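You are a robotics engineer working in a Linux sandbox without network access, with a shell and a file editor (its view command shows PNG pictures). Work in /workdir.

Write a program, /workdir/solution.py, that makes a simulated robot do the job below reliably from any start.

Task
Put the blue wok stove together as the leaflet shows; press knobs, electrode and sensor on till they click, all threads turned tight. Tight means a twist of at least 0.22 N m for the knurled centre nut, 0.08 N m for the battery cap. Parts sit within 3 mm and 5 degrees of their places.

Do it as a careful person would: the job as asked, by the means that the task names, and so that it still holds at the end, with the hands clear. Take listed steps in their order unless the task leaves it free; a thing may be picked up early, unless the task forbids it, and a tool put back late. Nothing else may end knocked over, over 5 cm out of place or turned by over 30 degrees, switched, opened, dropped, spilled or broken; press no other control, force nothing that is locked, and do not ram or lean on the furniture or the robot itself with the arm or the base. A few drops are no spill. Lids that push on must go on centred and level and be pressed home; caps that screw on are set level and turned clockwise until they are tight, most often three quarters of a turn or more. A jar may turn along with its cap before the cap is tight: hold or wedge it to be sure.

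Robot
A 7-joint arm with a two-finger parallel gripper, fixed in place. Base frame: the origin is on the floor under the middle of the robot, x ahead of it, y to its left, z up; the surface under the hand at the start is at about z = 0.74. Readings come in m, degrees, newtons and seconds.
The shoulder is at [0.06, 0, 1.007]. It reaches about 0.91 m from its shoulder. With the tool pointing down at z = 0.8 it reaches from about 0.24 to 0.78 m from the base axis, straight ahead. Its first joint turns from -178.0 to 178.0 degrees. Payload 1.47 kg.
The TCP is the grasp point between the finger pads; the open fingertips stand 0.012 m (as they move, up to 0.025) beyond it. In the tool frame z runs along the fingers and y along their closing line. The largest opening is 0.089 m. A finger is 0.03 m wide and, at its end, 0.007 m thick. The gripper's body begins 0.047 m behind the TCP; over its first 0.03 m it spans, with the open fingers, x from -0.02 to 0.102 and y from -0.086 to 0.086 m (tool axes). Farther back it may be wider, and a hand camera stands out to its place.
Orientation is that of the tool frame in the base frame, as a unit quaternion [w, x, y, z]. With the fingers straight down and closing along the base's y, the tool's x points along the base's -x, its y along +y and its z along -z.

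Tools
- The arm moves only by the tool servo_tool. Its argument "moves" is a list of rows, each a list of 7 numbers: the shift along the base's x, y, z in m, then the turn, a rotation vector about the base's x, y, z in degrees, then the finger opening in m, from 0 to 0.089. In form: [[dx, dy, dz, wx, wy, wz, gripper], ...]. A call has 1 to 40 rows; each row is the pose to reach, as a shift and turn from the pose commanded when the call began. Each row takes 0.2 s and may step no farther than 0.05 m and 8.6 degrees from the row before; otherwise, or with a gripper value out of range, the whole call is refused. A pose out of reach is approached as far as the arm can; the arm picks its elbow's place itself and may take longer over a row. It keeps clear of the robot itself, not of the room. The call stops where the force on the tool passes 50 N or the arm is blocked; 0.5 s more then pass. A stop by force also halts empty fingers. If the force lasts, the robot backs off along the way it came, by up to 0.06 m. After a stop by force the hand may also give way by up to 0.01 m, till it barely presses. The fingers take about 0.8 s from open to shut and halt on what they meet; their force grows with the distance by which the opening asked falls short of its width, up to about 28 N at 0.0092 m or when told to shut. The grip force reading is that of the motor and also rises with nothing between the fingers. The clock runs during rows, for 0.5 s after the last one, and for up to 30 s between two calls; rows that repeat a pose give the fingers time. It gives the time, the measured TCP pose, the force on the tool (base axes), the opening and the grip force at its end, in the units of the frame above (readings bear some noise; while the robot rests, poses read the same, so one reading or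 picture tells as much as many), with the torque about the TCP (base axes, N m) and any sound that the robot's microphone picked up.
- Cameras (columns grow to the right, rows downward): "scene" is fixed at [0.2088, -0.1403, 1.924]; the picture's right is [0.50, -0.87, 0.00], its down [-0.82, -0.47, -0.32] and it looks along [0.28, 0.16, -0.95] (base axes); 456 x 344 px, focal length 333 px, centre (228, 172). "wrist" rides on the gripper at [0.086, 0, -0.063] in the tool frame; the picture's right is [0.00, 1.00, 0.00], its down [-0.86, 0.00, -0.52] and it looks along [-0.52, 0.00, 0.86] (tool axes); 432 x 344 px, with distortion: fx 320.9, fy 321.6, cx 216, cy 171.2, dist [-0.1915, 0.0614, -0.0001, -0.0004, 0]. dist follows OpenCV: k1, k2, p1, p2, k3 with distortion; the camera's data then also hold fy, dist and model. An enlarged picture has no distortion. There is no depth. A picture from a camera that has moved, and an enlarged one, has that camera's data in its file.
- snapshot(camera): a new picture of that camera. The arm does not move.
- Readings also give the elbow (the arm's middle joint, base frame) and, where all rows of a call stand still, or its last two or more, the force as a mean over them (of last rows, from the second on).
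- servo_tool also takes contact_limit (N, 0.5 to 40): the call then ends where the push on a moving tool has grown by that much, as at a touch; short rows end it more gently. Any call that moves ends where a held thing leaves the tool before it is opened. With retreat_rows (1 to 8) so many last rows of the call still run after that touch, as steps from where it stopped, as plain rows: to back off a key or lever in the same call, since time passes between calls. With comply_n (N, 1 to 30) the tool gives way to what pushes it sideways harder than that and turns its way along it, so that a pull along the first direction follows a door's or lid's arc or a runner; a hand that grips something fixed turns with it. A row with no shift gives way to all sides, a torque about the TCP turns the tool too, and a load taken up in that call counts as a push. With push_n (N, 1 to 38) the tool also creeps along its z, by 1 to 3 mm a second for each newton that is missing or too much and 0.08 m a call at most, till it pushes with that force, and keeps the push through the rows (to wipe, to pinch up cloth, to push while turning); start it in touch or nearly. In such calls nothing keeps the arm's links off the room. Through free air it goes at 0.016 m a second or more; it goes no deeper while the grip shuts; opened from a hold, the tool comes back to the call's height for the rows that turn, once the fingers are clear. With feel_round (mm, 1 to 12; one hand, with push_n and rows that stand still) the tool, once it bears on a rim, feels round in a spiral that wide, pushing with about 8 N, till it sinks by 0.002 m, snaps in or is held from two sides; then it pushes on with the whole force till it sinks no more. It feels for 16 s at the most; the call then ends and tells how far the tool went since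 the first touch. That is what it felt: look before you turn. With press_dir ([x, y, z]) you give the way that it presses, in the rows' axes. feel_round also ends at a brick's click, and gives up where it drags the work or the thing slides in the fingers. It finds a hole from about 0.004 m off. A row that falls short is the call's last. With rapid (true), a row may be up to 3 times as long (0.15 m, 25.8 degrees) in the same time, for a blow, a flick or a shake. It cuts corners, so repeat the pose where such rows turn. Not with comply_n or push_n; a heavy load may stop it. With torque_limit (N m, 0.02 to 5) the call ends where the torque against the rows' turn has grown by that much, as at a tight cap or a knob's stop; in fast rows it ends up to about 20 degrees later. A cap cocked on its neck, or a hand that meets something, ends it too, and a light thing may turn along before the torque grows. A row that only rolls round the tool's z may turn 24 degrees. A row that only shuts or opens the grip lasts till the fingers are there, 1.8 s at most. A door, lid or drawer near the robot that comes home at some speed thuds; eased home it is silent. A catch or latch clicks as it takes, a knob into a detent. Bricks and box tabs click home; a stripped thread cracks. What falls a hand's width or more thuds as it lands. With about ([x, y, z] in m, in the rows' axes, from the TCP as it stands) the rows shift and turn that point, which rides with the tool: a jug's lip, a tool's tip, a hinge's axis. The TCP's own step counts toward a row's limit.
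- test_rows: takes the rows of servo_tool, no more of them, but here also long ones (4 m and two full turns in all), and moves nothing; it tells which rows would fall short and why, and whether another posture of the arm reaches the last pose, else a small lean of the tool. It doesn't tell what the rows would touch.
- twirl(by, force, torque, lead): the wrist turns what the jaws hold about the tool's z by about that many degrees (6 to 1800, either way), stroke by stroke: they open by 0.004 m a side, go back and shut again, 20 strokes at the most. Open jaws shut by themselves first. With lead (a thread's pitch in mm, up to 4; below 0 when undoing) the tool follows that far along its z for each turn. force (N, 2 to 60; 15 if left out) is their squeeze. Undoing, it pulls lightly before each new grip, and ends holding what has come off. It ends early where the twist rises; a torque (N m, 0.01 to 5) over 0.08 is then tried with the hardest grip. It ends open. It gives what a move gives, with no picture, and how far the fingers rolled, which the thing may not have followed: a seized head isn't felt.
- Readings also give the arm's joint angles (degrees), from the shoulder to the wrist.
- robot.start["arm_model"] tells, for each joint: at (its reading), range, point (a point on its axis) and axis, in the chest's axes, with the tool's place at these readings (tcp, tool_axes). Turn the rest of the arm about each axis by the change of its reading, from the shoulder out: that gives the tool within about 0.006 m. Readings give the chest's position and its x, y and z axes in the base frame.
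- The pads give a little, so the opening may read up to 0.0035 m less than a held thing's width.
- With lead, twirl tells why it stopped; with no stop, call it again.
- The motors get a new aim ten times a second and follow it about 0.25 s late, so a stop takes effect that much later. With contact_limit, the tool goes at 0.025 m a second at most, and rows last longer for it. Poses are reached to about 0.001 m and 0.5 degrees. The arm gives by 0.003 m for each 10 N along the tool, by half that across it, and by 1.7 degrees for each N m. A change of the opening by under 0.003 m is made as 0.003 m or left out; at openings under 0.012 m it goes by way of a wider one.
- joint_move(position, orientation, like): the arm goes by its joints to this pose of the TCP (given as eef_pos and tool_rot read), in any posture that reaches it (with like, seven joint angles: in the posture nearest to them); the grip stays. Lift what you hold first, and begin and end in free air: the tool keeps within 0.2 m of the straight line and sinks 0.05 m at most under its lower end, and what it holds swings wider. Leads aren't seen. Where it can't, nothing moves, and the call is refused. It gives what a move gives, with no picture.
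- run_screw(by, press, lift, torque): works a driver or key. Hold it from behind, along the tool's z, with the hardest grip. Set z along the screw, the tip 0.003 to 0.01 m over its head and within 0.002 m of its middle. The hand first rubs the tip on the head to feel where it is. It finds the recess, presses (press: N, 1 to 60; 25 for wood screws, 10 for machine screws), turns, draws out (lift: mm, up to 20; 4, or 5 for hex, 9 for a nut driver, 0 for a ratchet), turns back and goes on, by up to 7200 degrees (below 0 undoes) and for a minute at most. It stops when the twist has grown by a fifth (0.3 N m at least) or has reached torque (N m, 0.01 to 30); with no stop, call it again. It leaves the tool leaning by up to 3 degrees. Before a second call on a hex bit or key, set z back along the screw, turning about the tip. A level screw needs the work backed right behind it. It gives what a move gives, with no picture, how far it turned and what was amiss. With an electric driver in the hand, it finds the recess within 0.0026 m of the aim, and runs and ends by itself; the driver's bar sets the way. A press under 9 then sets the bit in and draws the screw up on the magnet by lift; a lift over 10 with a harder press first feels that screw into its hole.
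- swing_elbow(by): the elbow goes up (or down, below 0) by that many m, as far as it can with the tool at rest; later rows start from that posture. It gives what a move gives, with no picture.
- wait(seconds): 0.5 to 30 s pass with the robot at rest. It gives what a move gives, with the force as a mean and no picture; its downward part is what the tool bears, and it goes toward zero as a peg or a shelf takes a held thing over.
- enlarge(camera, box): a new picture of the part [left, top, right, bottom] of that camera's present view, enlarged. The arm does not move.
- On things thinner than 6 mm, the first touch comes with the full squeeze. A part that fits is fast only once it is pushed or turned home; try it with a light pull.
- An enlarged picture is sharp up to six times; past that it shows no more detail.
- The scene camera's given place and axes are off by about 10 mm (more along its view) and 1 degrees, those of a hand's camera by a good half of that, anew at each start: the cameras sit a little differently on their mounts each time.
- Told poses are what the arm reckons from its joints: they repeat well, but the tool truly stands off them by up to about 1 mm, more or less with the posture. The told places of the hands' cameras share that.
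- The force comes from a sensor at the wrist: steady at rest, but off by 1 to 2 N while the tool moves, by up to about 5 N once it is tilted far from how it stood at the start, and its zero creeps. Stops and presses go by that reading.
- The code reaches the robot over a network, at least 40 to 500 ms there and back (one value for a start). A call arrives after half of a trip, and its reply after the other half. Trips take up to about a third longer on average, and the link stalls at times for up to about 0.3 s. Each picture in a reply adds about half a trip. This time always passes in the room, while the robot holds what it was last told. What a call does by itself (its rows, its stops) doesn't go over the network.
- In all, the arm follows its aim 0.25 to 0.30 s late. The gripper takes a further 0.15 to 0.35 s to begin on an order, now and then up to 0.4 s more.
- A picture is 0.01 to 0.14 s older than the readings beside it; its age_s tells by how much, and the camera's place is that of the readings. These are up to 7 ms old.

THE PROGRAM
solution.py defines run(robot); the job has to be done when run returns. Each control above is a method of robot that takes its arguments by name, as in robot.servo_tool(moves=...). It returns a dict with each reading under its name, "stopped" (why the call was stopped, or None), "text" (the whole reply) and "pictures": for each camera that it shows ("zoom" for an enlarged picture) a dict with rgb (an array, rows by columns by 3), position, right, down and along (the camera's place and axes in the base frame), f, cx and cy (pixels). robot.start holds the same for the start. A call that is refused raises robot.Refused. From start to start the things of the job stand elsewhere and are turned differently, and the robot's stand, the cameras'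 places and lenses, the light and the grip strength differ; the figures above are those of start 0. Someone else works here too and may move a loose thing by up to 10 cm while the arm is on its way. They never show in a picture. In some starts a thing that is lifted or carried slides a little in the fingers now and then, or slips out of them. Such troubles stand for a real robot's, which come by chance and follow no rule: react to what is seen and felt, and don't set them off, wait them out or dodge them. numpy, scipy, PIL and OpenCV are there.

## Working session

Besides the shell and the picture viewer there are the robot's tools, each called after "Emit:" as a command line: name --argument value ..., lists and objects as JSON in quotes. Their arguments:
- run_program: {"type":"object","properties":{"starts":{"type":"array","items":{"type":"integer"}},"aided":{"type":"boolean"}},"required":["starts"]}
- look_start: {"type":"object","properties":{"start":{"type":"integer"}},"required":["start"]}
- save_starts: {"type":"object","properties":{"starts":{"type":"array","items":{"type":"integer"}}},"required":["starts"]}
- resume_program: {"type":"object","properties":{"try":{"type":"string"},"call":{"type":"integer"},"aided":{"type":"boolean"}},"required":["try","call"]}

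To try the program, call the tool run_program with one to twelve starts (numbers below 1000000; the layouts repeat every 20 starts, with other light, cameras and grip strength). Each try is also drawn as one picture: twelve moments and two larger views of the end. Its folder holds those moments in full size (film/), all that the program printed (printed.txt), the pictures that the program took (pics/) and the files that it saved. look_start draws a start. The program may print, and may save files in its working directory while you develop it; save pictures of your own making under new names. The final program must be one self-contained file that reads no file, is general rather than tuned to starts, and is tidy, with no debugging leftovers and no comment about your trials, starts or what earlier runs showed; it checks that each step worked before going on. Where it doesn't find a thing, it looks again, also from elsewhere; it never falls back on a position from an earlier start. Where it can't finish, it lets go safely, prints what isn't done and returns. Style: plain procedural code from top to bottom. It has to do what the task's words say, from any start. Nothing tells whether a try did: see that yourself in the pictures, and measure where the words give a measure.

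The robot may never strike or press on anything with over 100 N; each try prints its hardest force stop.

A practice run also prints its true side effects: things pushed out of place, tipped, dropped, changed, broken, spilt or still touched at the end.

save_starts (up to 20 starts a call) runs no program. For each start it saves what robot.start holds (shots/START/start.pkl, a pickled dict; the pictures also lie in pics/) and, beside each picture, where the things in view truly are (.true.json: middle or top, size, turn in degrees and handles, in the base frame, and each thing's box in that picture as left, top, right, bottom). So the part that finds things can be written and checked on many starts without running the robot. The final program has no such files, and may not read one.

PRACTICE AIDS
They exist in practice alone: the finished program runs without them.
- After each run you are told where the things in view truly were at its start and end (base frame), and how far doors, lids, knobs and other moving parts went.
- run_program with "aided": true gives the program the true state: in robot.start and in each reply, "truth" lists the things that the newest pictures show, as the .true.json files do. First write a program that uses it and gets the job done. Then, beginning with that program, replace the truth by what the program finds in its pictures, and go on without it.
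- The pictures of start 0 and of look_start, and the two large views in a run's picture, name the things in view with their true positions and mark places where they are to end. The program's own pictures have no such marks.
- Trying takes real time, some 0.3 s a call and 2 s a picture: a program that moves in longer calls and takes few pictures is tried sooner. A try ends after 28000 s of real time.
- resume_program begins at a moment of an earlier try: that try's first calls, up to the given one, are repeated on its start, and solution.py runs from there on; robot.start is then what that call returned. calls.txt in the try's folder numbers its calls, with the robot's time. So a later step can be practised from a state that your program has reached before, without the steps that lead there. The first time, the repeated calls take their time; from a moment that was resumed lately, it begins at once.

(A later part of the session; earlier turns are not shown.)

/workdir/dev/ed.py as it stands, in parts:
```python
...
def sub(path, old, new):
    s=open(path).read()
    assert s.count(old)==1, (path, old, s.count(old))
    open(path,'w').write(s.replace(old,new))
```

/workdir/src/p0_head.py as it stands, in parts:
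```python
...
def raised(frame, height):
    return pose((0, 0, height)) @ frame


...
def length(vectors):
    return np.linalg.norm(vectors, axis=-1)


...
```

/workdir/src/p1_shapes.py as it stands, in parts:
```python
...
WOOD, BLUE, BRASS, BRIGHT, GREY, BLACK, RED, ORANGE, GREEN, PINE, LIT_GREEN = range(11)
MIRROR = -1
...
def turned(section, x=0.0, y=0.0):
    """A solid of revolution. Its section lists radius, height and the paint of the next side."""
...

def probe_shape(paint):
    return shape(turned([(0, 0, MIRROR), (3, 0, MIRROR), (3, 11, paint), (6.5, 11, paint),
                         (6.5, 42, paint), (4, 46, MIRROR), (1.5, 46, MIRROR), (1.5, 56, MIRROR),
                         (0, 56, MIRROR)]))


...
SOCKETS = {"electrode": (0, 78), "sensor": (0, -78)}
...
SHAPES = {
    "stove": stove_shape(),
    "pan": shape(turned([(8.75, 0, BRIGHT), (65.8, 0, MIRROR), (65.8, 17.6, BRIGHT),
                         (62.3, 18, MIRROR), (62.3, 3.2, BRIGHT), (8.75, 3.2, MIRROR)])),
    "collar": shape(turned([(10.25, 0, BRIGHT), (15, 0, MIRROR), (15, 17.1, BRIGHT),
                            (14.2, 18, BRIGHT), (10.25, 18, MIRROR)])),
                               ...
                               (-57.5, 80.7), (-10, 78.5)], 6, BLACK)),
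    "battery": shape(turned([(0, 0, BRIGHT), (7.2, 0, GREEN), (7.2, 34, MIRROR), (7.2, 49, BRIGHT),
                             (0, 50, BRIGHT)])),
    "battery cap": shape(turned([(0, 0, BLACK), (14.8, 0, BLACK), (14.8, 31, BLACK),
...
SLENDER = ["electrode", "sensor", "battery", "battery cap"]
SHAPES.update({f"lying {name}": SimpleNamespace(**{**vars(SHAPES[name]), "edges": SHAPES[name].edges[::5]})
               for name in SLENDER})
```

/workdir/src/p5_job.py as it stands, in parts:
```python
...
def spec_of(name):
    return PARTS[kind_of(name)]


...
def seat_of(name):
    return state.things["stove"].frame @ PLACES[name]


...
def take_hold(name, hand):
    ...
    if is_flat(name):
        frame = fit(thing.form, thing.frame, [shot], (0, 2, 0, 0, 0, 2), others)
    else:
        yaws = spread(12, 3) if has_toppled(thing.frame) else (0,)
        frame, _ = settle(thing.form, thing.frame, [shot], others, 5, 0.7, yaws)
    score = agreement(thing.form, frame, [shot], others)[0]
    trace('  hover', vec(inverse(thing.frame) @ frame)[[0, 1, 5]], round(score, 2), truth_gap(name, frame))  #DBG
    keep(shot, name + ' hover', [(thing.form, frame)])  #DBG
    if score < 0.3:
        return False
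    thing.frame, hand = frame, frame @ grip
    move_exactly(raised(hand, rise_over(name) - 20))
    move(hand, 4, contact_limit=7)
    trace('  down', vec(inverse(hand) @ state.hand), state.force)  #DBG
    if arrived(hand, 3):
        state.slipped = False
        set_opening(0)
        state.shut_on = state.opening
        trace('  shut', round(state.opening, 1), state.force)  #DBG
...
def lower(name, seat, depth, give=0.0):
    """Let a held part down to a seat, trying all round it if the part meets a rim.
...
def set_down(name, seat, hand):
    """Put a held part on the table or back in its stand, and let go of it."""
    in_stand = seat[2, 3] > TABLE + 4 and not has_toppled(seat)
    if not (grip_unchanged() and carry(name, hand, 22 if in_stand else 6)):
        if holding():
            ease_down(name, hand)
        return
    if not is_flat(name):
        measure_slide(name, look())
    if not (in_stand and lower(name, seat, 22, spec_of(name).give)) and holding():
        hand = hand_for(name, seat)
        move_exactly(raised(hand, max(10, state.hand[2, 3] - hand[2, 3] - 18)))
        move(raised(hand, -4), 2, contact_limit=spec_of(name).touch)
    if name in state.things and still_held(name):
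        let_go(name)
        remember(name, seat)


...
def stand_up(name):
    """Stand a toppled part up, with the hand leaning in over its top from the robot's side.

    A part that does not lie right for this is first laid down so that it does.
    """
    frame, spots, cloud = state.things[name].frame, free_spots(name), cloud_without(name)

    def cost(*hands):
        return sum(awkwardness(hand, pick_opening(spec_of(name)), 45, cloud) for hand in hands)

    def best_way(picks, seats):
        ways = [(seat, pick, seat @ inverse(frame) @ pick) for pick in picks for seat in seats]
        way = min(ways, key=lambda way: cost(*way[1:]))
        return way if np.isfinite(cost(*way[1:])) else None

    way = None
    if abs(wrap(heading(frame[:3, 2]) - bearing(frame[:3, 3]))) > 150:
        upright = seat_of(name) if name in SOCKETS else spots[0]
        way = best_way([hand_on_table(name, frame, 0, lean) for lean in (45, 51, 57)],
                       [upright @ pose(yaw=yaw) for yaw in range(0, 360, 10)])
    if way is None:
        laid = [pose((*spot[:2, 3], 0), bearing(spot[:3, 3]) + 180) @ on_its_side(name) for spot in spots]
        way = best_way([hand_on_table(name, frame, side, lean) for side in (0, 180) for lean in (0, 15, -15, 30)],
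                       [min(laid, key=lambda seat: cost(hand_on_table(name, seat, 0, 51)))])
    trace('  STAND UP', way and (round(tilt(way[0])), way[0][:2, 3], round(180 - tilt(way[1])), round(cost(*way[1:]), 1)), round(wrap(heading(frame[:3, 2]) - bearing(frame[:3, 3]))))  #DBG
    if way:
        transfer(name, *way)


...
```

```bash
cd /workdir && cat src/p3_motion.py; cat dev/build.py dev/ed.py
```

```text
# ---------------------------------------------------------------------------------------------
# Moving the arm and taking pictures
# ---------------------------------------------------------------------------------------------

SHOULDER = np.array([60.0, 0.0, 1007.0])
DOWN = np.diag([-1.0, 1.0, -1.0])
WIDE_OPEN = 88.0

# What the program knows: the robot's last readings, its camera, and where the things are.
state = SimpleNamespace()


def note(reply):
    """Keep the readings of a reply."""
    w, x, y, z = reply["tool_rot"]
    state.told_place = np.array(reply["eef_pos"]) * 1000
    state.hand = pose(state.told_place - state.offset,
                      axes=Rotation.from_quat([x, y, z, w]).as_matrix())
    state.opening = reply["width"] * 1000
    state.clicked |= "snap" in reply["text"] or "click" in reply["text"]
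    state.slipped |= "left the tool" in reply["text"]
    state.force = np.array(reply["ft_force"])  #DBG
    state.reply = reply  #DBG
    log_call(reply)  #DBG
    if len(reply['text'].split('\n')) and any(k in reply['text'] for k in ('sound', 'heard', 'click', 'thud', 'crack')): trace('   HEARD', [l for l in reply['text'].split('\n') if any(k in l for k in ('sound', 'heard', 'click', 'thud', 'crack'))])  #DBG
    if reply.get('stopped') and 'as was asked' not in reply['stopped'] and 'torque asked' not in reply['stopped']: trace('   stopped:', reply['stopped'], state.force)  #DBG
    return reply


def bearing(place):
    """The direction in which the shoulder sees a place."""
    return heading(place[:2] - SHOULDER[:2])


def hand_yaw(hand):
    return heading(hand[:3, 1]) - 90


def hand_axes(yaw, lean):
    """The fingers point down, then lean backwards about their closing line, and turn by yaw."""
    return turn([0, 0, yaw]) @ turn([0, lean, 0]) @ DOWN


def wrist_roll(hand):
    """The hand's yaw from the arm's plane; the last joint cannot take it through zero."""
    return (hand_yaw(hand) - bearing(apply(hand, [0, 0, -247]))) % 360


def spare_reach(hand):
    """How much farther the arm could stretch with the hand held like this."""
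    along = hand[:3, 2]
    flange = apply(hand, [0, 0, -247]) - SHOULDER
    out = towards(heading(flange))
    out = out - along * (out @ along)
    return 648.8 - float(length(flange - 76 * out / length(out)))


def reachable(hand):
    nearest = length(apply(hand, [[0, 0, 0], [0, 0, -247], [100, 0, -90]])[:, :2]).min()
    return spare_reach(hand) > 6 and 10 < wrist_roll(hand) < 350 and nearest > 215


def within_reach(hand):
    """A pose drawn in towards the robot as far as the arm's length demands."""
    return pose(-towards(bearing(hand[:3, 3])) * 1.2 * max(0, 4 - spare_reach(hand))) @ hand


def follow(path, **options):
    """Lead the tool through some poses, a row or more to each, until something stops it."""
    while True:
        path = [hand for a, b in zip([state.hand] + path, path) for hand in line(a, b, 49, 8.4)]
        rows = []
        while len(rows) < min(len(path), 40):
            change = turn_between(state.hand, path[len(rows)])
            if length(change) > 165:
                break
            rows.append([*((path[len(rows)] - state.hand)[:3, 3] / 1000), *change, state.asked / 1000])
        reply = note(state.robot.servo_tool(moves=np.array(rows).tolist(), **options))
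        reached, path = path[len(rows) - 1], path[len(rows):]
        if reply["stopped"] or not path or not arrived(reached, 4):
            return reply


def arrived(target, within):
    return (length((state.hand - target)[:3, 3]) < within
            and length(turn_between(state.hand, target)) < within / 3)


def line(start, end, stride, swivel=7.0):
    """Poses at most a stride and a swivel apart on the straight way from one pose to another."""
    shift, change = (end - start)[:3, 3], turn_between(start, end)
    count = int(max(1, np.ceil(length(shift) / stride), np.ceil(length(change) / swivel)))
    return [pose(start[:3, 3] + shift * t, axes=turn(change * t) @ start[:3, :3])
            for t in np.arange(1, count + 1) / count]


def move(target, stride=30.0, **options):
    return follow(line(state.hand, target, stride), **options)


def move_exactly(target):
    """Go straight to a pose, and make up for what the arm then still lacks."""
    for _ in range(3):
        reply = follow(line(state.hand, target, 20) + [target])
        if reply["stopped"] or arrived(target, 0.45):
            break
    return arrived(target, 2)


def set_opening(opening):
    state.asked = float(np.clip(opening, 0, WIDE_OPEN))
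    return follow([state.hand])


def holding():
    return state.asked == 0 and state.opening > 2 and not state.slipped


def grip_unchanged():
    """Whether the fingers stand as when they shut; a part that tips in them pries them apart."""
    return holding() and abs(state.opening - state.shut_on) < 2.5


def swing(target):
    """Go by the joints to a pose high in the air, with the elbow over the arm's plane."""
    x, y, z, w = Rotation.from_matrix(target[:3, :3]).as_quat()
    like = [bearing(apply(target, [0, 0, -247])), 10, 0, 90, 0, 70, 180 - wrist_roll(target)]
    try:
        note(state.robot.joint_move(position=((target[:3, 3] + state.offset) / 1000).tolist(),
                                    orientation=[float(w), float(x), float(y), float(z)],
                                    like=[float(angle) for angle in like]))
    except state.robot.Refused:
        return False
    return arrived(target, 6)


def arc(start, end):
    """Poses on a way round the robot that keeps within reach and within the wrist's range."""
    polar = []
    for hand in (start, end):
        place, yaw = hand[:3, 3], hand_yaw(hand)
        roll = wrist_roll(hand) + wrap(yaw - bearing(place) - wrist_roll(hand))
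        lean = turn_between(pose(axes=DOWN), pose(yaw=-yaw) @ hand)
        polar.append(np.array([bearing(place), length(place[:2] - SHOULDER[:2]), place[2], roll, *lean]))
    fine = []
    for t in np.linspace(0, 1, 240):
        angle, radius, height, roll, *lean = polar[0] + (polar[1] - polar[0]) * t
        place = SHOULDER * [1, 1, 0] + radius * towards(angle) + [0, 0, height]
        fine.append(within_reach(pose(place, angle + roll, turn(lean) @ DOWN)))
    effort = np.cumsum([0] + [max(length((b - a)[:3, 3]) / 42, length(turn_between(a, b)) / 7.2)
                              for a, b in zip(fine, fine[1:])])
    marks = np.r_[0.4, np.arange(1.1, effort[-1] - 1, 0.95), effort[-1] - 0.9, effort[-1] - 0.3]
    return [fine[np.searchsorted(effort, mark)] for mark in marks if effort[-1] > 2] + line(
        fine[-2 if effort[-1] > 2 else 0], fine[-1], 40)


def clearance(hand, opening, cloud):
    """The least distance, up to 25, between the hand and the table or a cloud of points."""
    boxes = np.vstack([finger_boxes(opening), BODY_BOXES])
    local = (cloud - hand[:3, 3]) @ hand[:3, :3]
    x, y, z = local.T
    local = local[(np.abs(y) < 115) & (((np.abs(x) < 41) & (z < 50)) | ((np.abs(x) < 135) & (z < -22)))]
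    outside = np.maximum(boxes[:, 0] - local[:, None], local[:, None] - boxes[:, 1])
    gaps = np.sqrt(np.einsum("ijk,ijk->ij", *[np.maximum(outside, 0)] * 2))
    lowest = (boxes * hand[2, :3]).min(1).sum(1).min() + hand[2, 3]
    return float(min(gaps.min(initial=25), 8 * (lowest - TABLE)))


def cloud_without(name=None):
    """Points on all the known things but one."""
    return np.vstack([np.zeros((0, 3))] + [apply(thing.frame, thing.form.hull)
                                           for key, thing in state.things.items() if key != name])


def travel(target, carried=None):
    """Go up, across and down to a pose, high enough for the hand and what it carries."""
    cloud = cloud_without(carried)
    load = np.zeros((1, 3))
    if carried:
        load = apply(state.in_hand, state.things[carried].form.hull)
        load = load[some(len(load), 150)]
    for height in max(state.hand[2, 3], target[2, 3]) + np.arange(0, 300, 15):
        start, end = (raised(hand, height - hand[2, 3]) for hand in (state.hand, target))
        way = arc(start, end)
        if all(passes(hand, load, cloud) for hand in way[1:-1]):
            break
    trace('   travel at', round(height - TABLE), len(way))  #DBG
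    up = line(state.hand, start, 20 if carried else 35) if height > state.hand[2, 3] + 1 else []
    down = line(end, target, 30) if height > target[2, 3] + 1 else []
    up, way, down = ([within_reach(hand) for hand in leg] for leg in (up, way, down))
    for leg in (up, way, down + [target]) if carried else [up + way + down + [target]]:
        if leg and (follow(leg)["stopped"] or (carried and not grip_unchanged())):
            trace('   INTERRUPTED', vec(inverse(target) @ state.hand), state.opening)  #DBG
            return False
    if not arrived(target, 2): trace('   NOT ARRIVED', vec(inverse(target) @ state.hand), state.reply['joint angles'])  #DBG
    return arrived(target, 4)


def rise_clear():
    """Take the hand up, well over everything on the table."""
    height = TABLE + 330 - state.hand[2, 3]
    if height > 0:
        follow([within_reach(hand) for hand in line(state.hand, raised(state.hand, height), 30)])


def passes(hand, load, cloud):
    """Whether the hand and its load keep well over everything near them."""
    points = apply(hand, load)
    low, high = points.min(0) - 45, points.max(0) + 45
    under = ((cloud[:, :2] > low[:2]) & (cloud[:, :2] < high[:2])).all(1)
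    return (cloud[under, 2].max(initial=TABLE) < points[:, 2].min() - 30
            and clearance(hand, max(state.opening, state.asked), cloud) > 20)


def take_picture(box):
    """An enlarged picture from the wrist; its camera's place also tells the hand's pose finely."""
    picture = state.robot.enlarge(camera="wrist", box=[float(edge) for edge in box])
    state.truth = picture.get('truth')  #DBG
    picture = picture["pictures"]["zoom"]
    state.hand = told_camera(picture) @ inverse(CAMERA_MOUNT)
    state.offset = state.told_place - state.hand[:3, 3]
    picture["opening"] = state.opening
    record(picture)  #DBG
    return picture


def ready(picture):
    return new_shot(picture, state.calibration, state.wood)


def quarter_pictures():
    width, height = state.picture_size
    return [take_picture([x * width, y * height, (x + 0.53) * width, (y + 0.53) * height])
            for x in (0.001, 0.469) for y in (0.001, 0.469)]


def look(points=None, margin=0.0):
    """A picture of the whole view, or enlarged to hold some points with a margin round them."""
    half = state.picture_size / 2 - 1
    centre = state.picture_size / 2
    if points is not None:
        seen = apply(inverse(state.hand @ CAMERA_MOUNT @ state.calibration), points)
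        depth = np.maximum(seen[:, 2:], 30)
        rays = seen[:, :2] / depth
        pixels = centre + state.focal * rays / (1 + 0.17 * (rays ** 2).sum(1, keepdims=True))
        pad = margin * state.focal / depth.min() + 4
        low, high = np.maximum(pixels.min(0) - pad, 0), np.minimum(pixels.max(0) + pad, 2 * centre)
        half = half * np.clip(((high - low) / 2 / half).max(), 0.17, 1)
        centre = np.clip((low + high) / 2, half + 0.5, 2 * centre - half - 0.5)
    return ready(take_picture([*(centre - half), *(centre + half)]))


def viewpoint(place, distance, yaw, lean):
    """The hand's pose from which its camera looks at a place from a distance."""
    camera = pose(axes=hand_axes(yaw, lean)) @ CAMERA_MOUNT
    return pose(place - camera[:3, 2] * distance - camera[:3, 3], axes=hand_axes(yaw, lean))

import sys,glob,re
src=''.join(open(p).read() for p in sorted(glob.glob('/workdir/src/p[0-9]*.py')))
if len(sys.argv)>1 and sys.argv[1]=='final':
    src=''.join(l for l in src.splitlines(True) if '#DBG' not in l)
else:
    src+=open('/workdir/src/dbg.py').read()
    for extra in sys.argv[1:]: src+=open(extra).read()
src=re.sub(r'\n{4,}','\n\n\n',src)
compile(src,'solution.py','exec')
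open('/workdir/solution.py','w').write(src); print(len(src.splitlines()),'lines')
p0,p1,p2,p3,p4,p5=['/workdir/src/'+n for n in ('p0_head.py','p1_shapes.py','p2_vision.py','p3_motion.py','p4_survey.py','p5_job.py')]
def sub(path, old, new):
    s=open(path).read()
    assert s.count(old)==1, (path, old, s.count(old))
    open(path,'w').write(s.replace(old,new))
```

```bash
cd /workdir && python3 - <<'EOF'
exec(open('/workdir/dev/ed.py').read())
sub(p1, '''SHAPES.update({f"lying {name}": SimpleNamespace(**{**vars(SHAPES[name]), "edges": SHAPES[name].edges[::5]})
               for name in SLENDER})''', '''SHAPES.update({f"lying {name}": with_faint_rims(SHAPES[name]) for name in SLENDER})''')
sub(p1, '''def probe_shape(paint):''', '''def with_faint_rims(form):
    """A round thing with only a few points on its wider rims."""
    edges = form.edges[length(form.edges[:, :2]) > 5][::2]
    return SimpleNamespace(**{**vars(form), "edges": edges})


def probe_shape(paint):''')
sub(p1, '''turned([(0, 0, BRIGHT), (7.2, 0, GREEN), (7.2, 34, MIRROR), (7.2, 49, BRIGHT),
                             (0, 50, BRIGHT)])''', '''turned([(0, 0, BRIGHT), (7, 0, GREEN), (7, 34, MIRROR), (7, 49, BRIGHT),
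                             (0, 50, BRIGHT)])''')
sub(p5, '''upright = seat_of(name) if name in SOCKETS else spots[0]''', '''upright = raised(seat_of(name), spec_of(name).give) if name in SOCKETS else spots[0]''')
sub(p5, '''lower(name, seat, 22, spec_of(name).give)''', '''lower(name, seat, 22)''')
sub(p5, '''    if score < 0.3:
        return False
    thing.frame, hand''', '''    if score < 0.2:
        return False
    thing.frame, hand''')
EOF
python3 dev/build.py tmp/exp4.py; cat src/p2_vision.py
```

```text
2014 lines

# ---------------------------------------------------------------------------------------------
# The hand, as a few boxes in the tool frame
# ---------------------------------------------------------------------------------------------

CAMERA_MOUNT = pose((86.17, 0, -63.18),
                    axes=np.array([[0, -0.85582, -0.51728], [1, 0, 0], [0, -0.51728, 0.85582]]))


def fingertips(opening):
    """How far the fingertips stand beyond the TCP."""
    return float(np.sqrt(55 ** 2 - (opening / 2 - 8.95) ** 2) - 30.04)


def finger_boxes(opening):
    """The low and high corners of the boxes that hold the two fingers."""
    tip, gap = fingertips(opening), opening / 2
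    one = np.array([[[-16, gap, tip - 41], [16, gap + 7, tip]],
                    [[-9, gap, tip - 41], [9, gap + 14, tip - 6]],
                    [[-15, gap, tip - 71], [15, gap + 16, tip - 41]],
                    [[-8, gap, tip - 85], [8, gap + 45, tip - 50]]])
    other = one.copy()
    other[:, :, 1] = -one[:, ::-1, 1]
    return np.vstack([one, other])


BODY_BOXES = np.array([[[-24, -56, -100], [24, 56, -47]],
                       [[-40, -56, -260], [40, 56, -100]],
                       [[-56, -19, -126], [0, 19, -82]],
                       [[0, -22, -130], [106, 22, -60]]], float)


# ---------------------------------------------------------------------------------------------
# Pictures: what is seen of a thing, how well that agrees with a picture, and the best pose
# ---------------------------------------------------------------------------------------------

# Each paint's range of brightness, warmth and yellowness, measured from the table's wood.
PAINT_RANGES = np.array([
    [[-0.70, 0.40], [-0.15, 0.11], [-0.06, 0.05]],
    [[-1.50, 0.90], [-2.00, -0.40], [-0.10, 0.90]],
    [[-0.35, 0.90], [-0.22, 0.35], [0.07, 0.35]],
    [[0.08, 2.00], [-0.36, -0.12], [-0.05, 0.09]],
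    [[-0.75, 0.50], [-0.36, -0.16], [-0.05, 0.06]],
    [[-3.00, 0.08], [-0.36, -0.11], [-0.06, 0.09]],
    [[-1.60, 0.60], [-0.10, 0.60], [-0.90, -0.12]],
    [[-1.60, 0.50], [0.13, 1.00], [-0.16, 0.16]],
    [[-1.60, -0.20], [-0.40, 0.15], [0.16, 0.90]],
    [[-0.80, 0.70], [-0.18, 0.22], [0.05, 0.26]],
    [[-0.70, 0.50], [-0.45, -0.12], [0.27, 0.90]]], np.float32)
PAINT_SOFTNESS = np.array([0.25, 0.06, 0.04], np.float32)


def tints(rgb):
    """Brightness, warmth and yellowness of colours."""
    red, green, blue = np.moveaxis(np.log(np.asarray(rgb, np.float32) + 8), -1, 0)
    return np.stack([(red + green + blue) / 3, (red - blue) / 2, green - (red + blue) / 2], -1)


def wood_tint(pictures):
    """The usual tint of the table top in some pictures of it."""
    values = np.vstack([tints(cv2.blur(p["rgb"], (5, 5))[::4, ::4]).reshape(-1, 3) for p in pictures])
    brown = (values[:, 1] > 0.14) & (values[:, 1] < 0.45) & (np.abs(values[:, 2]) < 0.08)
    return np.median(values[brown & (values[:, 0] > 4.2)], 0)


def paint_odds(rgb, wood):
    """For every pixel and paint, from 0 to 255: how well the one suits the other."""
    values = tints(rgb) - wood
    odds = np.empty((len(PAINT_RANGES), *rgb.shape[:2]), np.uint8)
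    for paint, (low, high) in enumerate(np.swapaxes(PAINT_RANGES, 1, 2)):
        depth = np.clip(np.minimum(values - low, high - values) / PAINT_SOFTNESS + 0.5, 0, 1)
        odds[paint] = 255 * depth[..., 0] * depth[..., 1] * depth[..., 2]
    glare = rgb[..., :2].min(-1) > 235
    odds[BRASS, glare] = np.maximum(odds[BRASS, glare], 180)
    odds[GREEN] = np.maximum(odds[GREEN], odds[LIT_GREEN])
    return odds


def told_camera(picture):
    u, _, v = np.linalg.svd(np.array([picture["right"], picture["down"], picture["along"]]).T)
    return pose(np.array(picture["position"]) * 1000, axes=u @ v)


def new_shot(picture, calibration, wood):
    """A picture made ready for measuring."""
    told = told_camera(picture)
    rgb = picture["rgb"].astype(np.float32)
    soft = cv2.GaussianBlur(rgb, (0, 0), 0.9)
    dx, dy = (cv2.Sobel(soft, cv2.CV_32F, *order) / 8 for order in ((1, 0), (0, 1)))
    xx, yy, xy = (cv2.GaussianBlur((a * b).sum(2), (0, 0), 1.0)
                  for a, b in ((dx, dx), (dy, dy), (dx, dy)))
    noise = float(np.sqrt(np.percentile(xx + yy, 30)))
    grain = np.dstack([xx - yy, 2 * xy]) / (xx + yy + (2.5 + 2 * noise) ** 2)[..., None]
    return SimpleNamespace(told=told, camera=told @ calibration, f=picture["f"], soft=soft,
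                           centre=np.array([picture["cx"], picture["cy"]]) - 0.5, grain=grain,
                           size=np.array(rgb.shape[1::-1]), noise=noise,
                           paints=paint_odds(soft, wood), hand=told @ inverse(CAMERA_MOUNT),
                           opening=picture.get("opening"))


def project(shot, points):
    seen = apply(inverse(shot.camera), points)
    return seen[..., :2] / np.maximum(seen[..., 2:], 1) * shot.f + shot.centre


def in_picture(shot, pixels, margin=3):
    return ((pixels > margin) & (pixels < shot.size - 1 - margin)).all(-1)


def sample(image, pixels):
    """The values of an image at an array (rows, columns, 2) of places."""
    places = np.clip(pixels, -10, 2000).astype(np.float32)
    return np.concatenate([cv2.remap(image, places[i:i + 30000], None, cv2.INTER_LINEAR,
                                     borderMode=cv2.BORDER_REPLICATE)
                           for i in range(0, len(places), 30000)])


def behind_fingers(shot, points):
    to_tool = inverse(shot.hand)
    eye, ends = apply(to_tool, shot.camera[:3, 3]), apply(to_tool, points)
    boxes = finger_boxes(shot.opening) + [[-1.5, -1, -1.5], [1.5, 1, 1.5]]
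    rays = np.where(np.abs(ends - eye) < 1e-6, 1e-6, ends - eye)
    cuts = (boxes - eye) / rays[:, None, None]
    enter, leave = cuts.min(2).max(-1), cuts.max(2).min(-1)
    return ((enter < leave) & (enter < 1) & (leave > 0)).any(1)


def visible(shot, points, things):
    """Which of the points the picture shows, with the fingers and the things in the way."""
    shown = in_picture(shot, project(shot, points)) & ~behind_fingers(shot, points)
    for form, frame in things:
        to_thing = inverse(frame)
        starts = apply(to_thing, points)
        rays = apply(to_thing, shot.camera[:3, 3]) - starts
        ranges = length(rays)
        rays /= ranges[:, None]
        for body in form.solids:
            nearest = ((body.middle - starts) * rays).sum(1)
            miss = length(starts + rays * np.clip(nearest, 0, ranges)[:, None] - body.middle)
            near = np.flatnonzero(shown & (miss < body.radius))
            if len(near):
                along = np.maximum(nearest[near] - body.radius, 1.2)[:, None] + np.arange(
                    0, 2 * body.radius, 1.5 if body.radius < 110 else 4)
                hit = inside(body, starts[near, None] + rays[near, None] * along[..., None])
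                shown[near] = ~(hit & (along < ranges[near, None])).any(1)
    return shown


def outlines(form, eye):
    """Points and tangents where the turned walls of a thing curve away from an eye."""
    found = [np.zeros((0, 6))]
    for body in form.solids:
        radius, height, out, up = body.walls.T
        offset = eye - body.frame[:3, 3]
        cosine = (radius - up / out * (offset[2] - height)) / max(length(offset[:2]), 1e-6)
        for side in (-1, 1):
            angle = np.arctan2(offset[1], offset[0]) + side * np.arccos(np.clip(cosine, -1, 1))
            c, s = np.cos(angle), np.sin(angle)
            points = np.c_[radius * c, radius * s, height] + body.frame[:3, 3]
            found.append(np.c_[points, -up * c, -up * s, out][np.abs(cosine) < 0.9])
    return np.vstack(found)


def seen_edges(shot, form, frame, others):
    """The edge points of a thing that a picture shows, and their normals in the picture."""
    edges = np.vstack([form.edges, outlines(form, apply(inverse(frame), shot.camera[:3, 3]))])
    points = apply(frame, edges[:, :3])
    tangents = project(shot, points + 0.1 * edges[:, 3:] @ frame[:3, :3].T) - project(shot, points)
    shown = visible(shot, points, [(form, frame), *others]) & (length(tangents) > 1e-3)
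    tangents = tangents[shown] / length(tangents[shown])[:, None]
    return points[shown], tangents[:, ::-1] * [1, -1]


def seen_skin(shot, form, frame, others, most=150):
    """Some painted points of a thing that a picture shows, and their paints."""
    points, normals = apply(frame, form.skin[:, :3]), form.skin[:, 3:6] @ frame[:3, :3].T
    rays = shot.camera[:3, 3] - points
    facing = np.flatnonzero((form.skin[:, 6] != MIRROR) & in_picture(shot, project(shot, points))
                            & ((rays * normals).sum(1) > 0.25 * length(rays)))
    facing = facing[some(len(facing), most)]
    facing = facing[visible(shot, points[facing], [(form, frame), *others])]
    return points[facing], form.skin[facing, 6].astype(int)


def some(count, most):
    """At most so many indices, spread evenly but not regularly over a range."""
    return np.sort(np.argsort(np.arange(count) * 0.6180339887 % 1)[:most])


def edge_peaks(shot, pixels, normals, reach):
    """Offsets and strengths of the picture's edges along the normals through some pixels."""
    offsets = np.arange(-reach - 1, reach + 1.01, 0.5)
    lines = pixels[:, None] + normals[:, None] * offsets[:, None]
    aside = (normals[:, ::-1] * [1.2, -1.2])[:, None]
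    profile = sum(sample(shot.soft, lines + k * aside) for k in (-1, 0, 1)) / 3
    slope = length(profile[:, 2:] - profile[:, :-2])
    before, here, after = slope[:, :-2], slope[:, 1:-1], slope[:, 2:]
    bend = np.minimum(before - 2 * here + after, -1e-6)
    strength = here ** 2 / (here ** 2 + (3 + 3 * shot.noise) ** 2)
    return (offsets[2:-2] + np.clip(0.25 * (before - after) / bend, -0.5, 0.5),
            np.where((here >= before) & (here > after), strength ** 2, 0))


def pixel_rates(shot, points, normals, frame):
    """How fast points cross their edges in a picture as they move by each step of a frame."""
    seen = apply(inverse(shot.camera), points)
    push = np.c_[normals, -(normals * seen[:, :2]).sum(1) / seen[:, 2]] * shot.f / seen[:, 2:]
    push = push @ shot.camera[:3, :3].T @ frame[:3, :3]
    return np.c_[push, np.radians(np.cross(apply(inverse(frame), points), push))]


def fit(form, frame, shots, freedom, others=(), pivot=None, reaches=(5, 3, 2), camera_freedom=0):
    """Move a thing until its edges lie on those of the pictures.

    `freedom` tells how far it may be expected to shift along and turn about the axes of `pivot`.
    With `camera_freedom` the camera is moved on its mount as well.
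    """
    pivot = frame if pivot is None else pivot
    scale = np.r_[freedom, np.zeros(6) + camera_freedom]
    total = np.zeros(12)
    for reach in reaches:
        rates, offsets, strengths = [], [], []
        for shot in shots:
            points, normals = seen_edges(shot, form, frame, others)
            if len(points):
                where, strength = edge_peaks(shot, project(shot, points), normals, reach)
                rates.append(np.c_[pixel_rates(shot, points, normals, pivot),
                                   -pixel_rates(shot, points, normals, shot.camera)] * scale)
                offsets.append(where)
                strengths.append(strength)
        if not rates:
            break
        rates, offsets, strengths = np.vstack(rates), np.vstack(offsets), np.vstack(strengths)
        change = np.zeros(12)
        for blur in np.repeat(np.geomspace(reach * 0.6, max(0.7, reach * 0.3), 4), 3):
            weights = strengths * np.exp(-0.5 * ((offsets - (rates @ change)[:, None]) / blur) ** 2)
            targets = (weights * offsets).sum(1) / (weights.sum(1) + 1e-9)
            trust = weights.sum(1) / (weights.sum(1) + 0.25) / 4
            change = np.linalg.solve((rates.T * trust) @ rates + np.eye(12),
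                                     rates.T @ (trust * targets) - total)
        total += change
        moved = pivot @ step((change * scale)[:6])
        frame, pivot = moved @ inverse(pivot) @ frame, moved
        for shot in shots if np.any(camera_freedom) else ():
            shot.camera = shot.camera @ step((change * scale)[6:])
    return frame


def agreement(form, frame, shots, others=(), shifts=np.zeros((1, 3))):
    """How well the pictures show a thing's edges and paint, from 0 to 1, for each shift of it."""
    edge_sum, paint_sum = np.zeros((2, len(shifts)))
    edge_count = paint_count = 0
    for shot in shots:
        points, normals = seen_edges(shot, form, frame, others)
        if len(points):
            chosen = some(len(points), 160)
            pixels = project(shot, points[chosen] + shifts[:, None])
            nx, ny = normals[chosen].T
            along = (sample(shot.grain, pixels) * np.c_[nx * nx - ny * ny, 2 * nx * ny]).sum(-1)
            edge_sum += (along * in_picture(shot, pixels)).mean(1) * len(points)
            edge_count += len(points)
        points, paints = seen_skin(shot, form, frame, others)
        if len(points):
            u, v = np.moveaxis(np.clip(np.round(project(shot, points + shifts[:, None])),
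                                       0, shot.size - 1).astype(int), -1, 0)
            paint_sum += shot.paints[paints, v, u].sum(1) / 255
            paint_count += len(points)
    edges = np.maximum(edge_sum / (edge_count + 4), 0)
    return edges * (0.25 + 0.75 * (paint_sum + 1) / (paint_count + 2))


def best_pose(form, frames, shots, others, shifts):
    """Of some poses, each tried with all the shifts, the one that agrees best."""
    scores = np.array([agreement(form, frame, shots, others, shifts) for frame in frames])
    which, shift = np.unravel_index(scores.argmax(), scores.shape)
    return pose(shifts[shift]) @ frames[which]


def showing(shots, form, frame):
    """Those of the pictures that have some of a thing in them."""
    points = apply(frame, form.hull[some(len(form.hull), 40)])
    return [shot for shot in shots if in_picture(shot, project(shot, points)).any()]


def settle(form, frame, shots, others, half, spacing, yaws=(0,)):
    """The best pose of a resting thing within `half` of a guess, and its agreement."""
    shots = showing(shots, form, frame)
    place = apply(frame, form.middle)
    turned_frames = [pose(place, yaw) @ pose(-place) @ frame for yaw in yaws]
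    shifts = grid(spread(half, spacing), spread(half, spacing), [0])
    frame = best_pose(form, turned_frames, shots, others, shifts)
    frame = fit(form, frame, shots, (4, 4, 0, 0, 0, 3 * (len(yaws) > 1)), others,
                pose(apply(frame, form.middle)))
    return frame, float(agreement(form, frame, shots, others)[0])


# ---------------------------------------------------------------------------------------------
# Searching the table
# ---------------------------------------------------------------------------------------------

MAP_CORNER = np.array([-600.0, -1000.0])
MAP_SPAN = np.array([1700.0, 2000.0])


def clear_of_fingers(shot):
    mask = np.ones(shot.size[::-1], np.uint8)
    for box in finger_boxes(shot.opening):
        pixels = project(shot, apply(shot.hand, grid(*box.T)))
        cv2.fillConvexPoly(mask, cv2.convexHull(np.clip(pixels, -9999, 9999).astype(np.int32)), 0)
    return mask


def paint_map(shots, paint, height, cell):
    """A map of where some picture shows a paint, if that paint lies at the given height."""
    size = tuple(int(n) for n in MAP_SPAN / cell)
    found = np.zeros(size[::-1], np.uint8)
    for shot in shots:
        corners = shot.camera[:2, 3] + grid((0, 50), (0, 50))
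        pixels = project(shot, np.c_[corners, np.full(4, height)])
        warp = cv2.getPerspectiveTransform(np.float32(pixels), np.float32((corners - MAP_CORNER) / cell))
        seen = cv2.warpPerspective(shot.paints[paint] * clear_of_fingers(shot), warp, size)
        found = np.maximum(found, seen)
    return found.astype(np.float32) / 255


def stamp(cells, size):
    """A kernel that sums a map over some offsets from its middle."""
    kernel = np.zeros((2 * size + 1, 2 * size + 1), np.float32)
    u, v = np.round(cells[:, :2]).astype(int).T + size
    np.add.at(kernel, (v, u), 1)
    return kernel


def best_matches(terms, cell, yaws, count, centre, within):
    """Level poses near a centre at which the sum of some maps' means over some points peaks."""
    size = int(max(length(points[:, :2]).max() for _, points in terms) / cell) + 2
    scores = np.array([
        sum(cv2.filter2D(found, -1, stamp(points[:, :2] @ turn([0, 0, -yaw])[:2, :2] / cell, size))
            / len(points) for found, points in terms) for yaw in yaws])
    best = cv2.GaussianBlur(scores.max(0), (0, 0), 1)
    places = np.dstack(np.indices(best.shape)[::-1]) * cell + MAP_CORNER
    best[length(places - centre[:2]) > within] = 0
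    poses = []
    while len(poses) < count and best.max() > 0.3:
        v, u = np.unravel_index(best.argmax(), best.shape)
        poses.append(pose((*places[v, u], 0), yaws[scores[:, v, u].argmax()]))
        cv2.circle(best, (int(u), int(v)), min(size - 3, 16), 0, -1)
    return poses


def likely_poses(form, rest, yaws, shots, count, centre, within):
    """Poses near a centre at which the paints suggest a thing that rests like `rest`."""
    cell = 2.0 if len(yaws) == 1 or form.radius < 65 else 4.0
    rest = pose((*-apply(rest, form.middle)[:2], 0)) @ rest
    tops = form.skin[(form.skin[:, 3:6] @ rest[2, :3] > 0.5) & (form.skin[:, 6] != MIRROR)]
    points = apply(rest, tops[:, :3])
    layers = np.c_[tops[:, 6], np.round(points[:, 2] / 12)]
    terms, own_paint = [], 0
    for layer in np.unique(layers, axis=0):
        among = (layers == layer).all(1)
        found = paint_map(shots, int(layer[0]), points[among, 2].mean(), cell) * among.mean()
        terms.append((found, points[among]))
        own_paint = own_paint + found

    hull = apply(rest, form.hull)
    size = int((length(hull[:, :2]).max() + 14) / cell)
    gaps = cv2.distanceTransform(np.uint8(stamp(hull / cell, size) == 0), cv2.DIST_L2, 5) * cell
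    border = (np.argwhere((gaps > 7) & (gaps < 12))[:, ::-1] - size) * cell
    terms.append((0.4 * (paint_map(shots, WOOD, TABLE, cell) - own_paint), border))
    return [place @ rest for place in best_matches(terms, cell, yaws, count, centre, within)]


def likely_leaflet_poses(shots, yaws, centre, within):
    """The leaflet's foot is a stretch where the wood ends at something pale."""
    wood = paint_map(shots, WOOD, TABLE, 4)
    pale = np.maximum(paint_map(shots, BRIGHT, TABLE, 4), paint_map(shots, GREY, TABLE, 4))
    terms = [(0.5 * wood, grid((-4, -8, -12, -16), spread(208, 4))),
             (0.5 * (pale - wood), grid((4, 8, 12, 16), spread(208, 4))),
             (0.3 * (wood - pale), grid((4, 8, 12), (-232, -224, 224, 232)))]
    return [raised(place, TABLE) for place in best_matches(terms, 4, yaws, 4, centre, within)]
```

Emit:
run_program --starts '[40,44,49,51]' --aided true

```text
start 40: the program ran to its end; ended at 460 s after 309 calls; force stops 0; side effects: none; picture: runs/026_start40/film.png
truly, at the start (base frame, m): wok stove body middle [0.534, 0.03, 0.792], turned -90.0 degrees; drip pan middle [0.425, 0.277, 0.749], turned -9.0 degrees; air collar middle [0.546, 0.216, 0.749], turned -117.0 degrees; burner body middle [0.652, -0.185, 0.754], turned -91.0 degrees; large flame ring middle [0.417, 0.441, 0.753], turned 102.0 degrees; small flame ring middle [0.668, 0.218, 0.75], turned -83.0 degrees; burner cap middle [0.45, -0.138, 0.748], turned 16.0 degrees; wind shield middle [0.689, 0.395, 0.77], turned 23.0 degrees; igniter battery middle [0.553, -0.138, 0.765], turned -33.0 degrees; pan support middle [0.644, -0.34, 0.803], turned -15.0 degrees; pan support middle [0.635, -0.375, 0.803], turned -15.0 degrees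; pan support middle [0.625, -0.409, 0.803], turned -15.0 degrees; pan support middle [0.616, -0.444, 0.803], turned -15.0 degrees; knurled centre nut middle [0.543, -0.247, 0.75], turned -177.0 degrees; spark electrode middle [0.45, -0.269, 0.776], turned -86.0 degrees; flame sensor middle [0.454, -0.319, 0.776], turned -86.0 degrees
truly, at the end (base frame, m): wok stove body middle [0.534, 0.03, 0.792], turned -90.0 degrees; drip pan middle [0.425, 0.277, 0.749], turned -9.0 degrees; air collar middle [0.546, 0.216, 0.749], turned -117.0 degrees; burner body middle [0.652, -0.185, 0.754], turned -91.0 degrees; large flame ring middle [0.417, 0.441, 0.753], turned 102.0 degrees; small flame ring middle [0.668, 0.218, 0.75], turned -83.0 degrees; burner cap middle [0.39, -0.123, 0.748], turned 10.0 degrees; wind shield middle [0.689, 0.395, 0.77], turned 23.0 degrees; igniter battery middle [0.404, -0.056, 0.805], turned -156.0 degrees; pan support middle [0.644, -0.34, 0.803], turned -15.0 degrees; pan support middle [0.635, -0.375, 0.803], turned -15.0 degrees; pan support middle [0.625, -0.409, 0.803], turned -15.0 degrees; pan support middle [0.616, -0.444, 0.803], turned -15.0 degrees; knurled centre nut middle [0.543, -0.247, 0.75], turned -177.0 degrees; spark electrode middle [0.56, 0.108, 0.82], turned -8.0 degrees; flame sensor middle [0.56, -0.048, 0.82], turned -69.0 degrees

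start 44: the program ran to its end; ended at 405 s after 236 calls; force stops 0; side effects: none; picture: runs/026_start44/film.png
truly, at the start (base frame, m): wok stove body middle [0.401, -0.296, 0.792], turned -133.0 degrees; drip pan middle [0.465, -0.056, 0.749], turned 129.0 degrees; air collar middle [0.563, -0.211, 0.749], turned 122.0 degrees; burner body middle [0.266, -0.464, 0.754], turned 138.0 degrees; large flame ring middle [0.655, 0.13, 0.753], turned -60.0 degrees; small flame ring middle [0.643, -0.094, 0.75], turned 38.0 degrees; burner cap middle [0.36, -0.541, 0.748], turned 32.0 degrees; wind shield middle [0.835, -0.17, 0.77], turned -48.0 degrees; igniter battery middle [0.331, -0.689, 0.765], turned 9.0 degrees; pan support middle [0.219, -0.564, 0.803], turned -47.0 degrees; pan support middle [0.192, -0.589, 0.803], turned -47.0 degrees; pan support middle [0.166, -0.613, 0.803], turned -47.0 degrees; pan support middle [0.14, -0.638, 0.803], turned -47.0 degrees; knurled centre nut middle [0.083, -0.552, 0.75], turned 108.0 degrees; spark electrode middle [0.136, -0.307, 0.776], turned -123.0 degrees; flame sensor middle [0.109, -0.349, 0.776], turned -123.0 degrees
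truly, at the end (base frame, m): wok stove body middle [0.401, -0.296, 0.792], turned -133.0 degrees; drip pan middle [0.465, -0.056, 0.749], turned 129.0 degrees; air collar middle [0.563, -0.211, 0.749], turned 122.0 degrees; burner body middle [0.266, -0.464, 0.754], turned 138.0 degrees; large flame ring middle [0.655, 0.13, 0.753], turned -60.0 degrees; small flame ring middle [0.643, -0.094, 0.75], turned 38.0 degrees; burner cap middle [0.36, -0.541, 0.748], turned 32.0 degrees; wind shield middle [0.835, -0.17, 0.77], turned -48.0 degrees; igniter battery middle [0.248, -0.271, 0.805], turned 22.0 degrees; pan support middle [0.219, -0.564, 0.803], turned -47.0 degrees; pan support middle [0.192, -0.589, 0.803], turned -47.0 degrees; pan support middle [0.166, -0.613, 0.803], turned -47.0 degrees; pan support middle [0.14, -0.638, 0.803], turned -47.0 degrees; knurled centre nut middle [0.083, -0.552, 0.75], turned 108.0 degrees; spark electrode middle [0.473, -0.257, 0.82], turned 12.0 degrees; flame sensor middle [0.367, -0.371, 0.82], turned -80.0 degrees

start 49: the program ran to its end; ended at 560 s after 387 calls; force stops 0; side effects: none; picture: runs/026_start49/film.png
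truly, at the start (base frame, m): wok stove body middle [0.525, 0.074, 0.792], turned -89.0 degrees; drip pan middle [0.415, 0.311, 0.749], turned -82.0 degrees; air collar middle [0.66, 0.241, 0.749], turned 76.0 degrees; burner body middle [0.662, -0.135, 0.754], turned -2.0 degrees; large flame ring middle [0.434, 0.479, 0.753], turned 108.0 degrees; small flame ring middle [0.574, 0.249, 0.75], turned 109.0 degrees; burner cap middle [0.496, -0.171, 0.748], turned 51.0 degrees; wind shield middle [0.673, 0.454, 0.77], turned -19.0 degrees; igniter battery middle [0.373, -0.1, 0.765], turned -117.0 degrees; pan support middle [0.663, -0.282, 0.803], turned 11.0 degrees; pan support middle [0.67, -0.317, 0.803], turned 11.0 degrees; pan support middle [0.677, -0.353, 0.803], turned 11.0 degrees; pan support middle [0.684, -0.388, 0.803], turned 11.0 degrees; knurled centre nut middle [0.398, -0.403, 0.75], turned -66.0 degrees; battery cap middle [0.526, -0.443, 0.757], turned 79.0 degrees; valve knob middle [0.411, -0.333, 0.751], turned -49.0 degrees
truly, at the end (base frame, m): wok stove body middle [0.525, 0.074, 0.792], turned -89.0 degrees; drip pan middle [0.415, 0.311, 0.749], turned -82.0 degrees; air collar middle [0.66, 0.241, 0.749], turned 76.0 degrees; burner body middle [0.662, -0.135, 0.754], turned -2.0 degrees; large flame ring middle [0.434, 0.479, 0.753], turned 108.0 degrees; small flame ring middle [0.574, 0.249, 0.75], turned 109.0 degrees; burner cap middle [0.496, -0.171, 0.748], turned 51.0 degrees; wind shield middle [0.673, 0.454, 0.77], turned -19.0 degrees; igniter battery middle [0.397, -0.013, 0.805], turned -57.0 degrees; pan support middle [0.663, -0.282, 0.803], turned 11.0 degrees; pan support middle [0.67, -0.317, 0.803], turned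 11.0 degrees; pan support middle [0.677, -0.353, 0.803], turned 11.0 degrees; pan support middle [0.684, -0.388, 0.803], turned 11.0 degrees; knurled centre nut middle [0.398, -0.403, 0.75], turned -66.0 degrees; spark electrode middle [0.55, 0.153, 0.82], turned -61.0 degrees; flame sensor middle [0.552, -0.003, 0.82], turned -62.0 degrees

start 51: the program ran to its end; ended at 623 s after 364 calls; force stops 0; side effects: none; picture: runs/026_start51/film.png
truly, at the start (base frame, m): wok stove body middle [0.434, -0.321, 0.792], turned -135.0 degrees; drip pan middle [0.527, -0.113, 0.749], turned -140.0 degrees; air collar middle [0.413, -0.082, 0.749], turned 131.0 degrees; burner body middle [0.399, -0.714, 0.754], turned -40.0 degrees; large flame ring middle [0.654, 0.116, 0.753], turned 38.0 degrees; small flame ring middle [0.613, -0.213, 0.75], turned -140.0 degrees; burner cap middle [0.256, -0.381, 0.748], turned -104.0 degrees; wind shield middle [0.787, -0.15, 0.77], turned -132.0 degrees; igniter battery middle [0.077, -0.668, 0.765], turned -65.0 degrees; pan support middle [0.258, -0.612, 0.803], turned -45.0 degrees; pan support middle [0.232, -0.638, 0.803], turned -45.0 degrees; pan support middle [0.207, -0.663, 0.803], turned -45.0 degrees; pan support middle [0.181, -0.689, 0.803], turned -45.0 degrees; knurled centre nut middle [0.127, -0.756, 0.75], turned 39.0 degrees; spark electrode middle [0.127, -0.389, 0.776], turned -117.0 degrees; flame sensor middle [0.103, -0.434, 0.776], turned -117.0 degrees
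truly, at the end (base frame, m): wok stove body middle [0.434, -0.321, 0.792], turned -135.0 degrees; drip pan middle [0.527, -0.113, 0.749], turned -140.0 degrees; air collar middle [0.413, -0.082, 0.749], turned 131.0 degrees; burner body middle [0.399, -0.714, 0.754], turned -40.0 degrees; large flame ring middle [0.654, 0.116, 0.753], turned 38.0 degrees; small flame ring middle [0.613, -0.213, 0.75], turned -140.0 degrees; burner cap middle [0.256, -0.381, 0.748], turned -104.0 degrees; wind shield middle [0.787, -0.15, 0.77], turned -132.0 degrees; igniter battery middle [0.282, -0.29, 0.805], turned -104.0 degrees; pan support middle [0.258, -0.612, 0.803], turned -45.0 degrees; pan support middle [0.232, -0.638, 0.803], turned -45.0 degrees; pan support middle [0.207, -0.663, 0.803], turned -45.0 degrees; pan support middle [0.181, -0.689, 0.803], turned -45.0 degrees; knurled centre nut middle [0.127, -0.756, 0.75], turned 39.0 degrees; spark electrode middle [0.508, -0.284, 0.82], turned -19.0 degrees; flame sensor middle [0.398, -0.394, 0.82], turned 178.0 degrees
```

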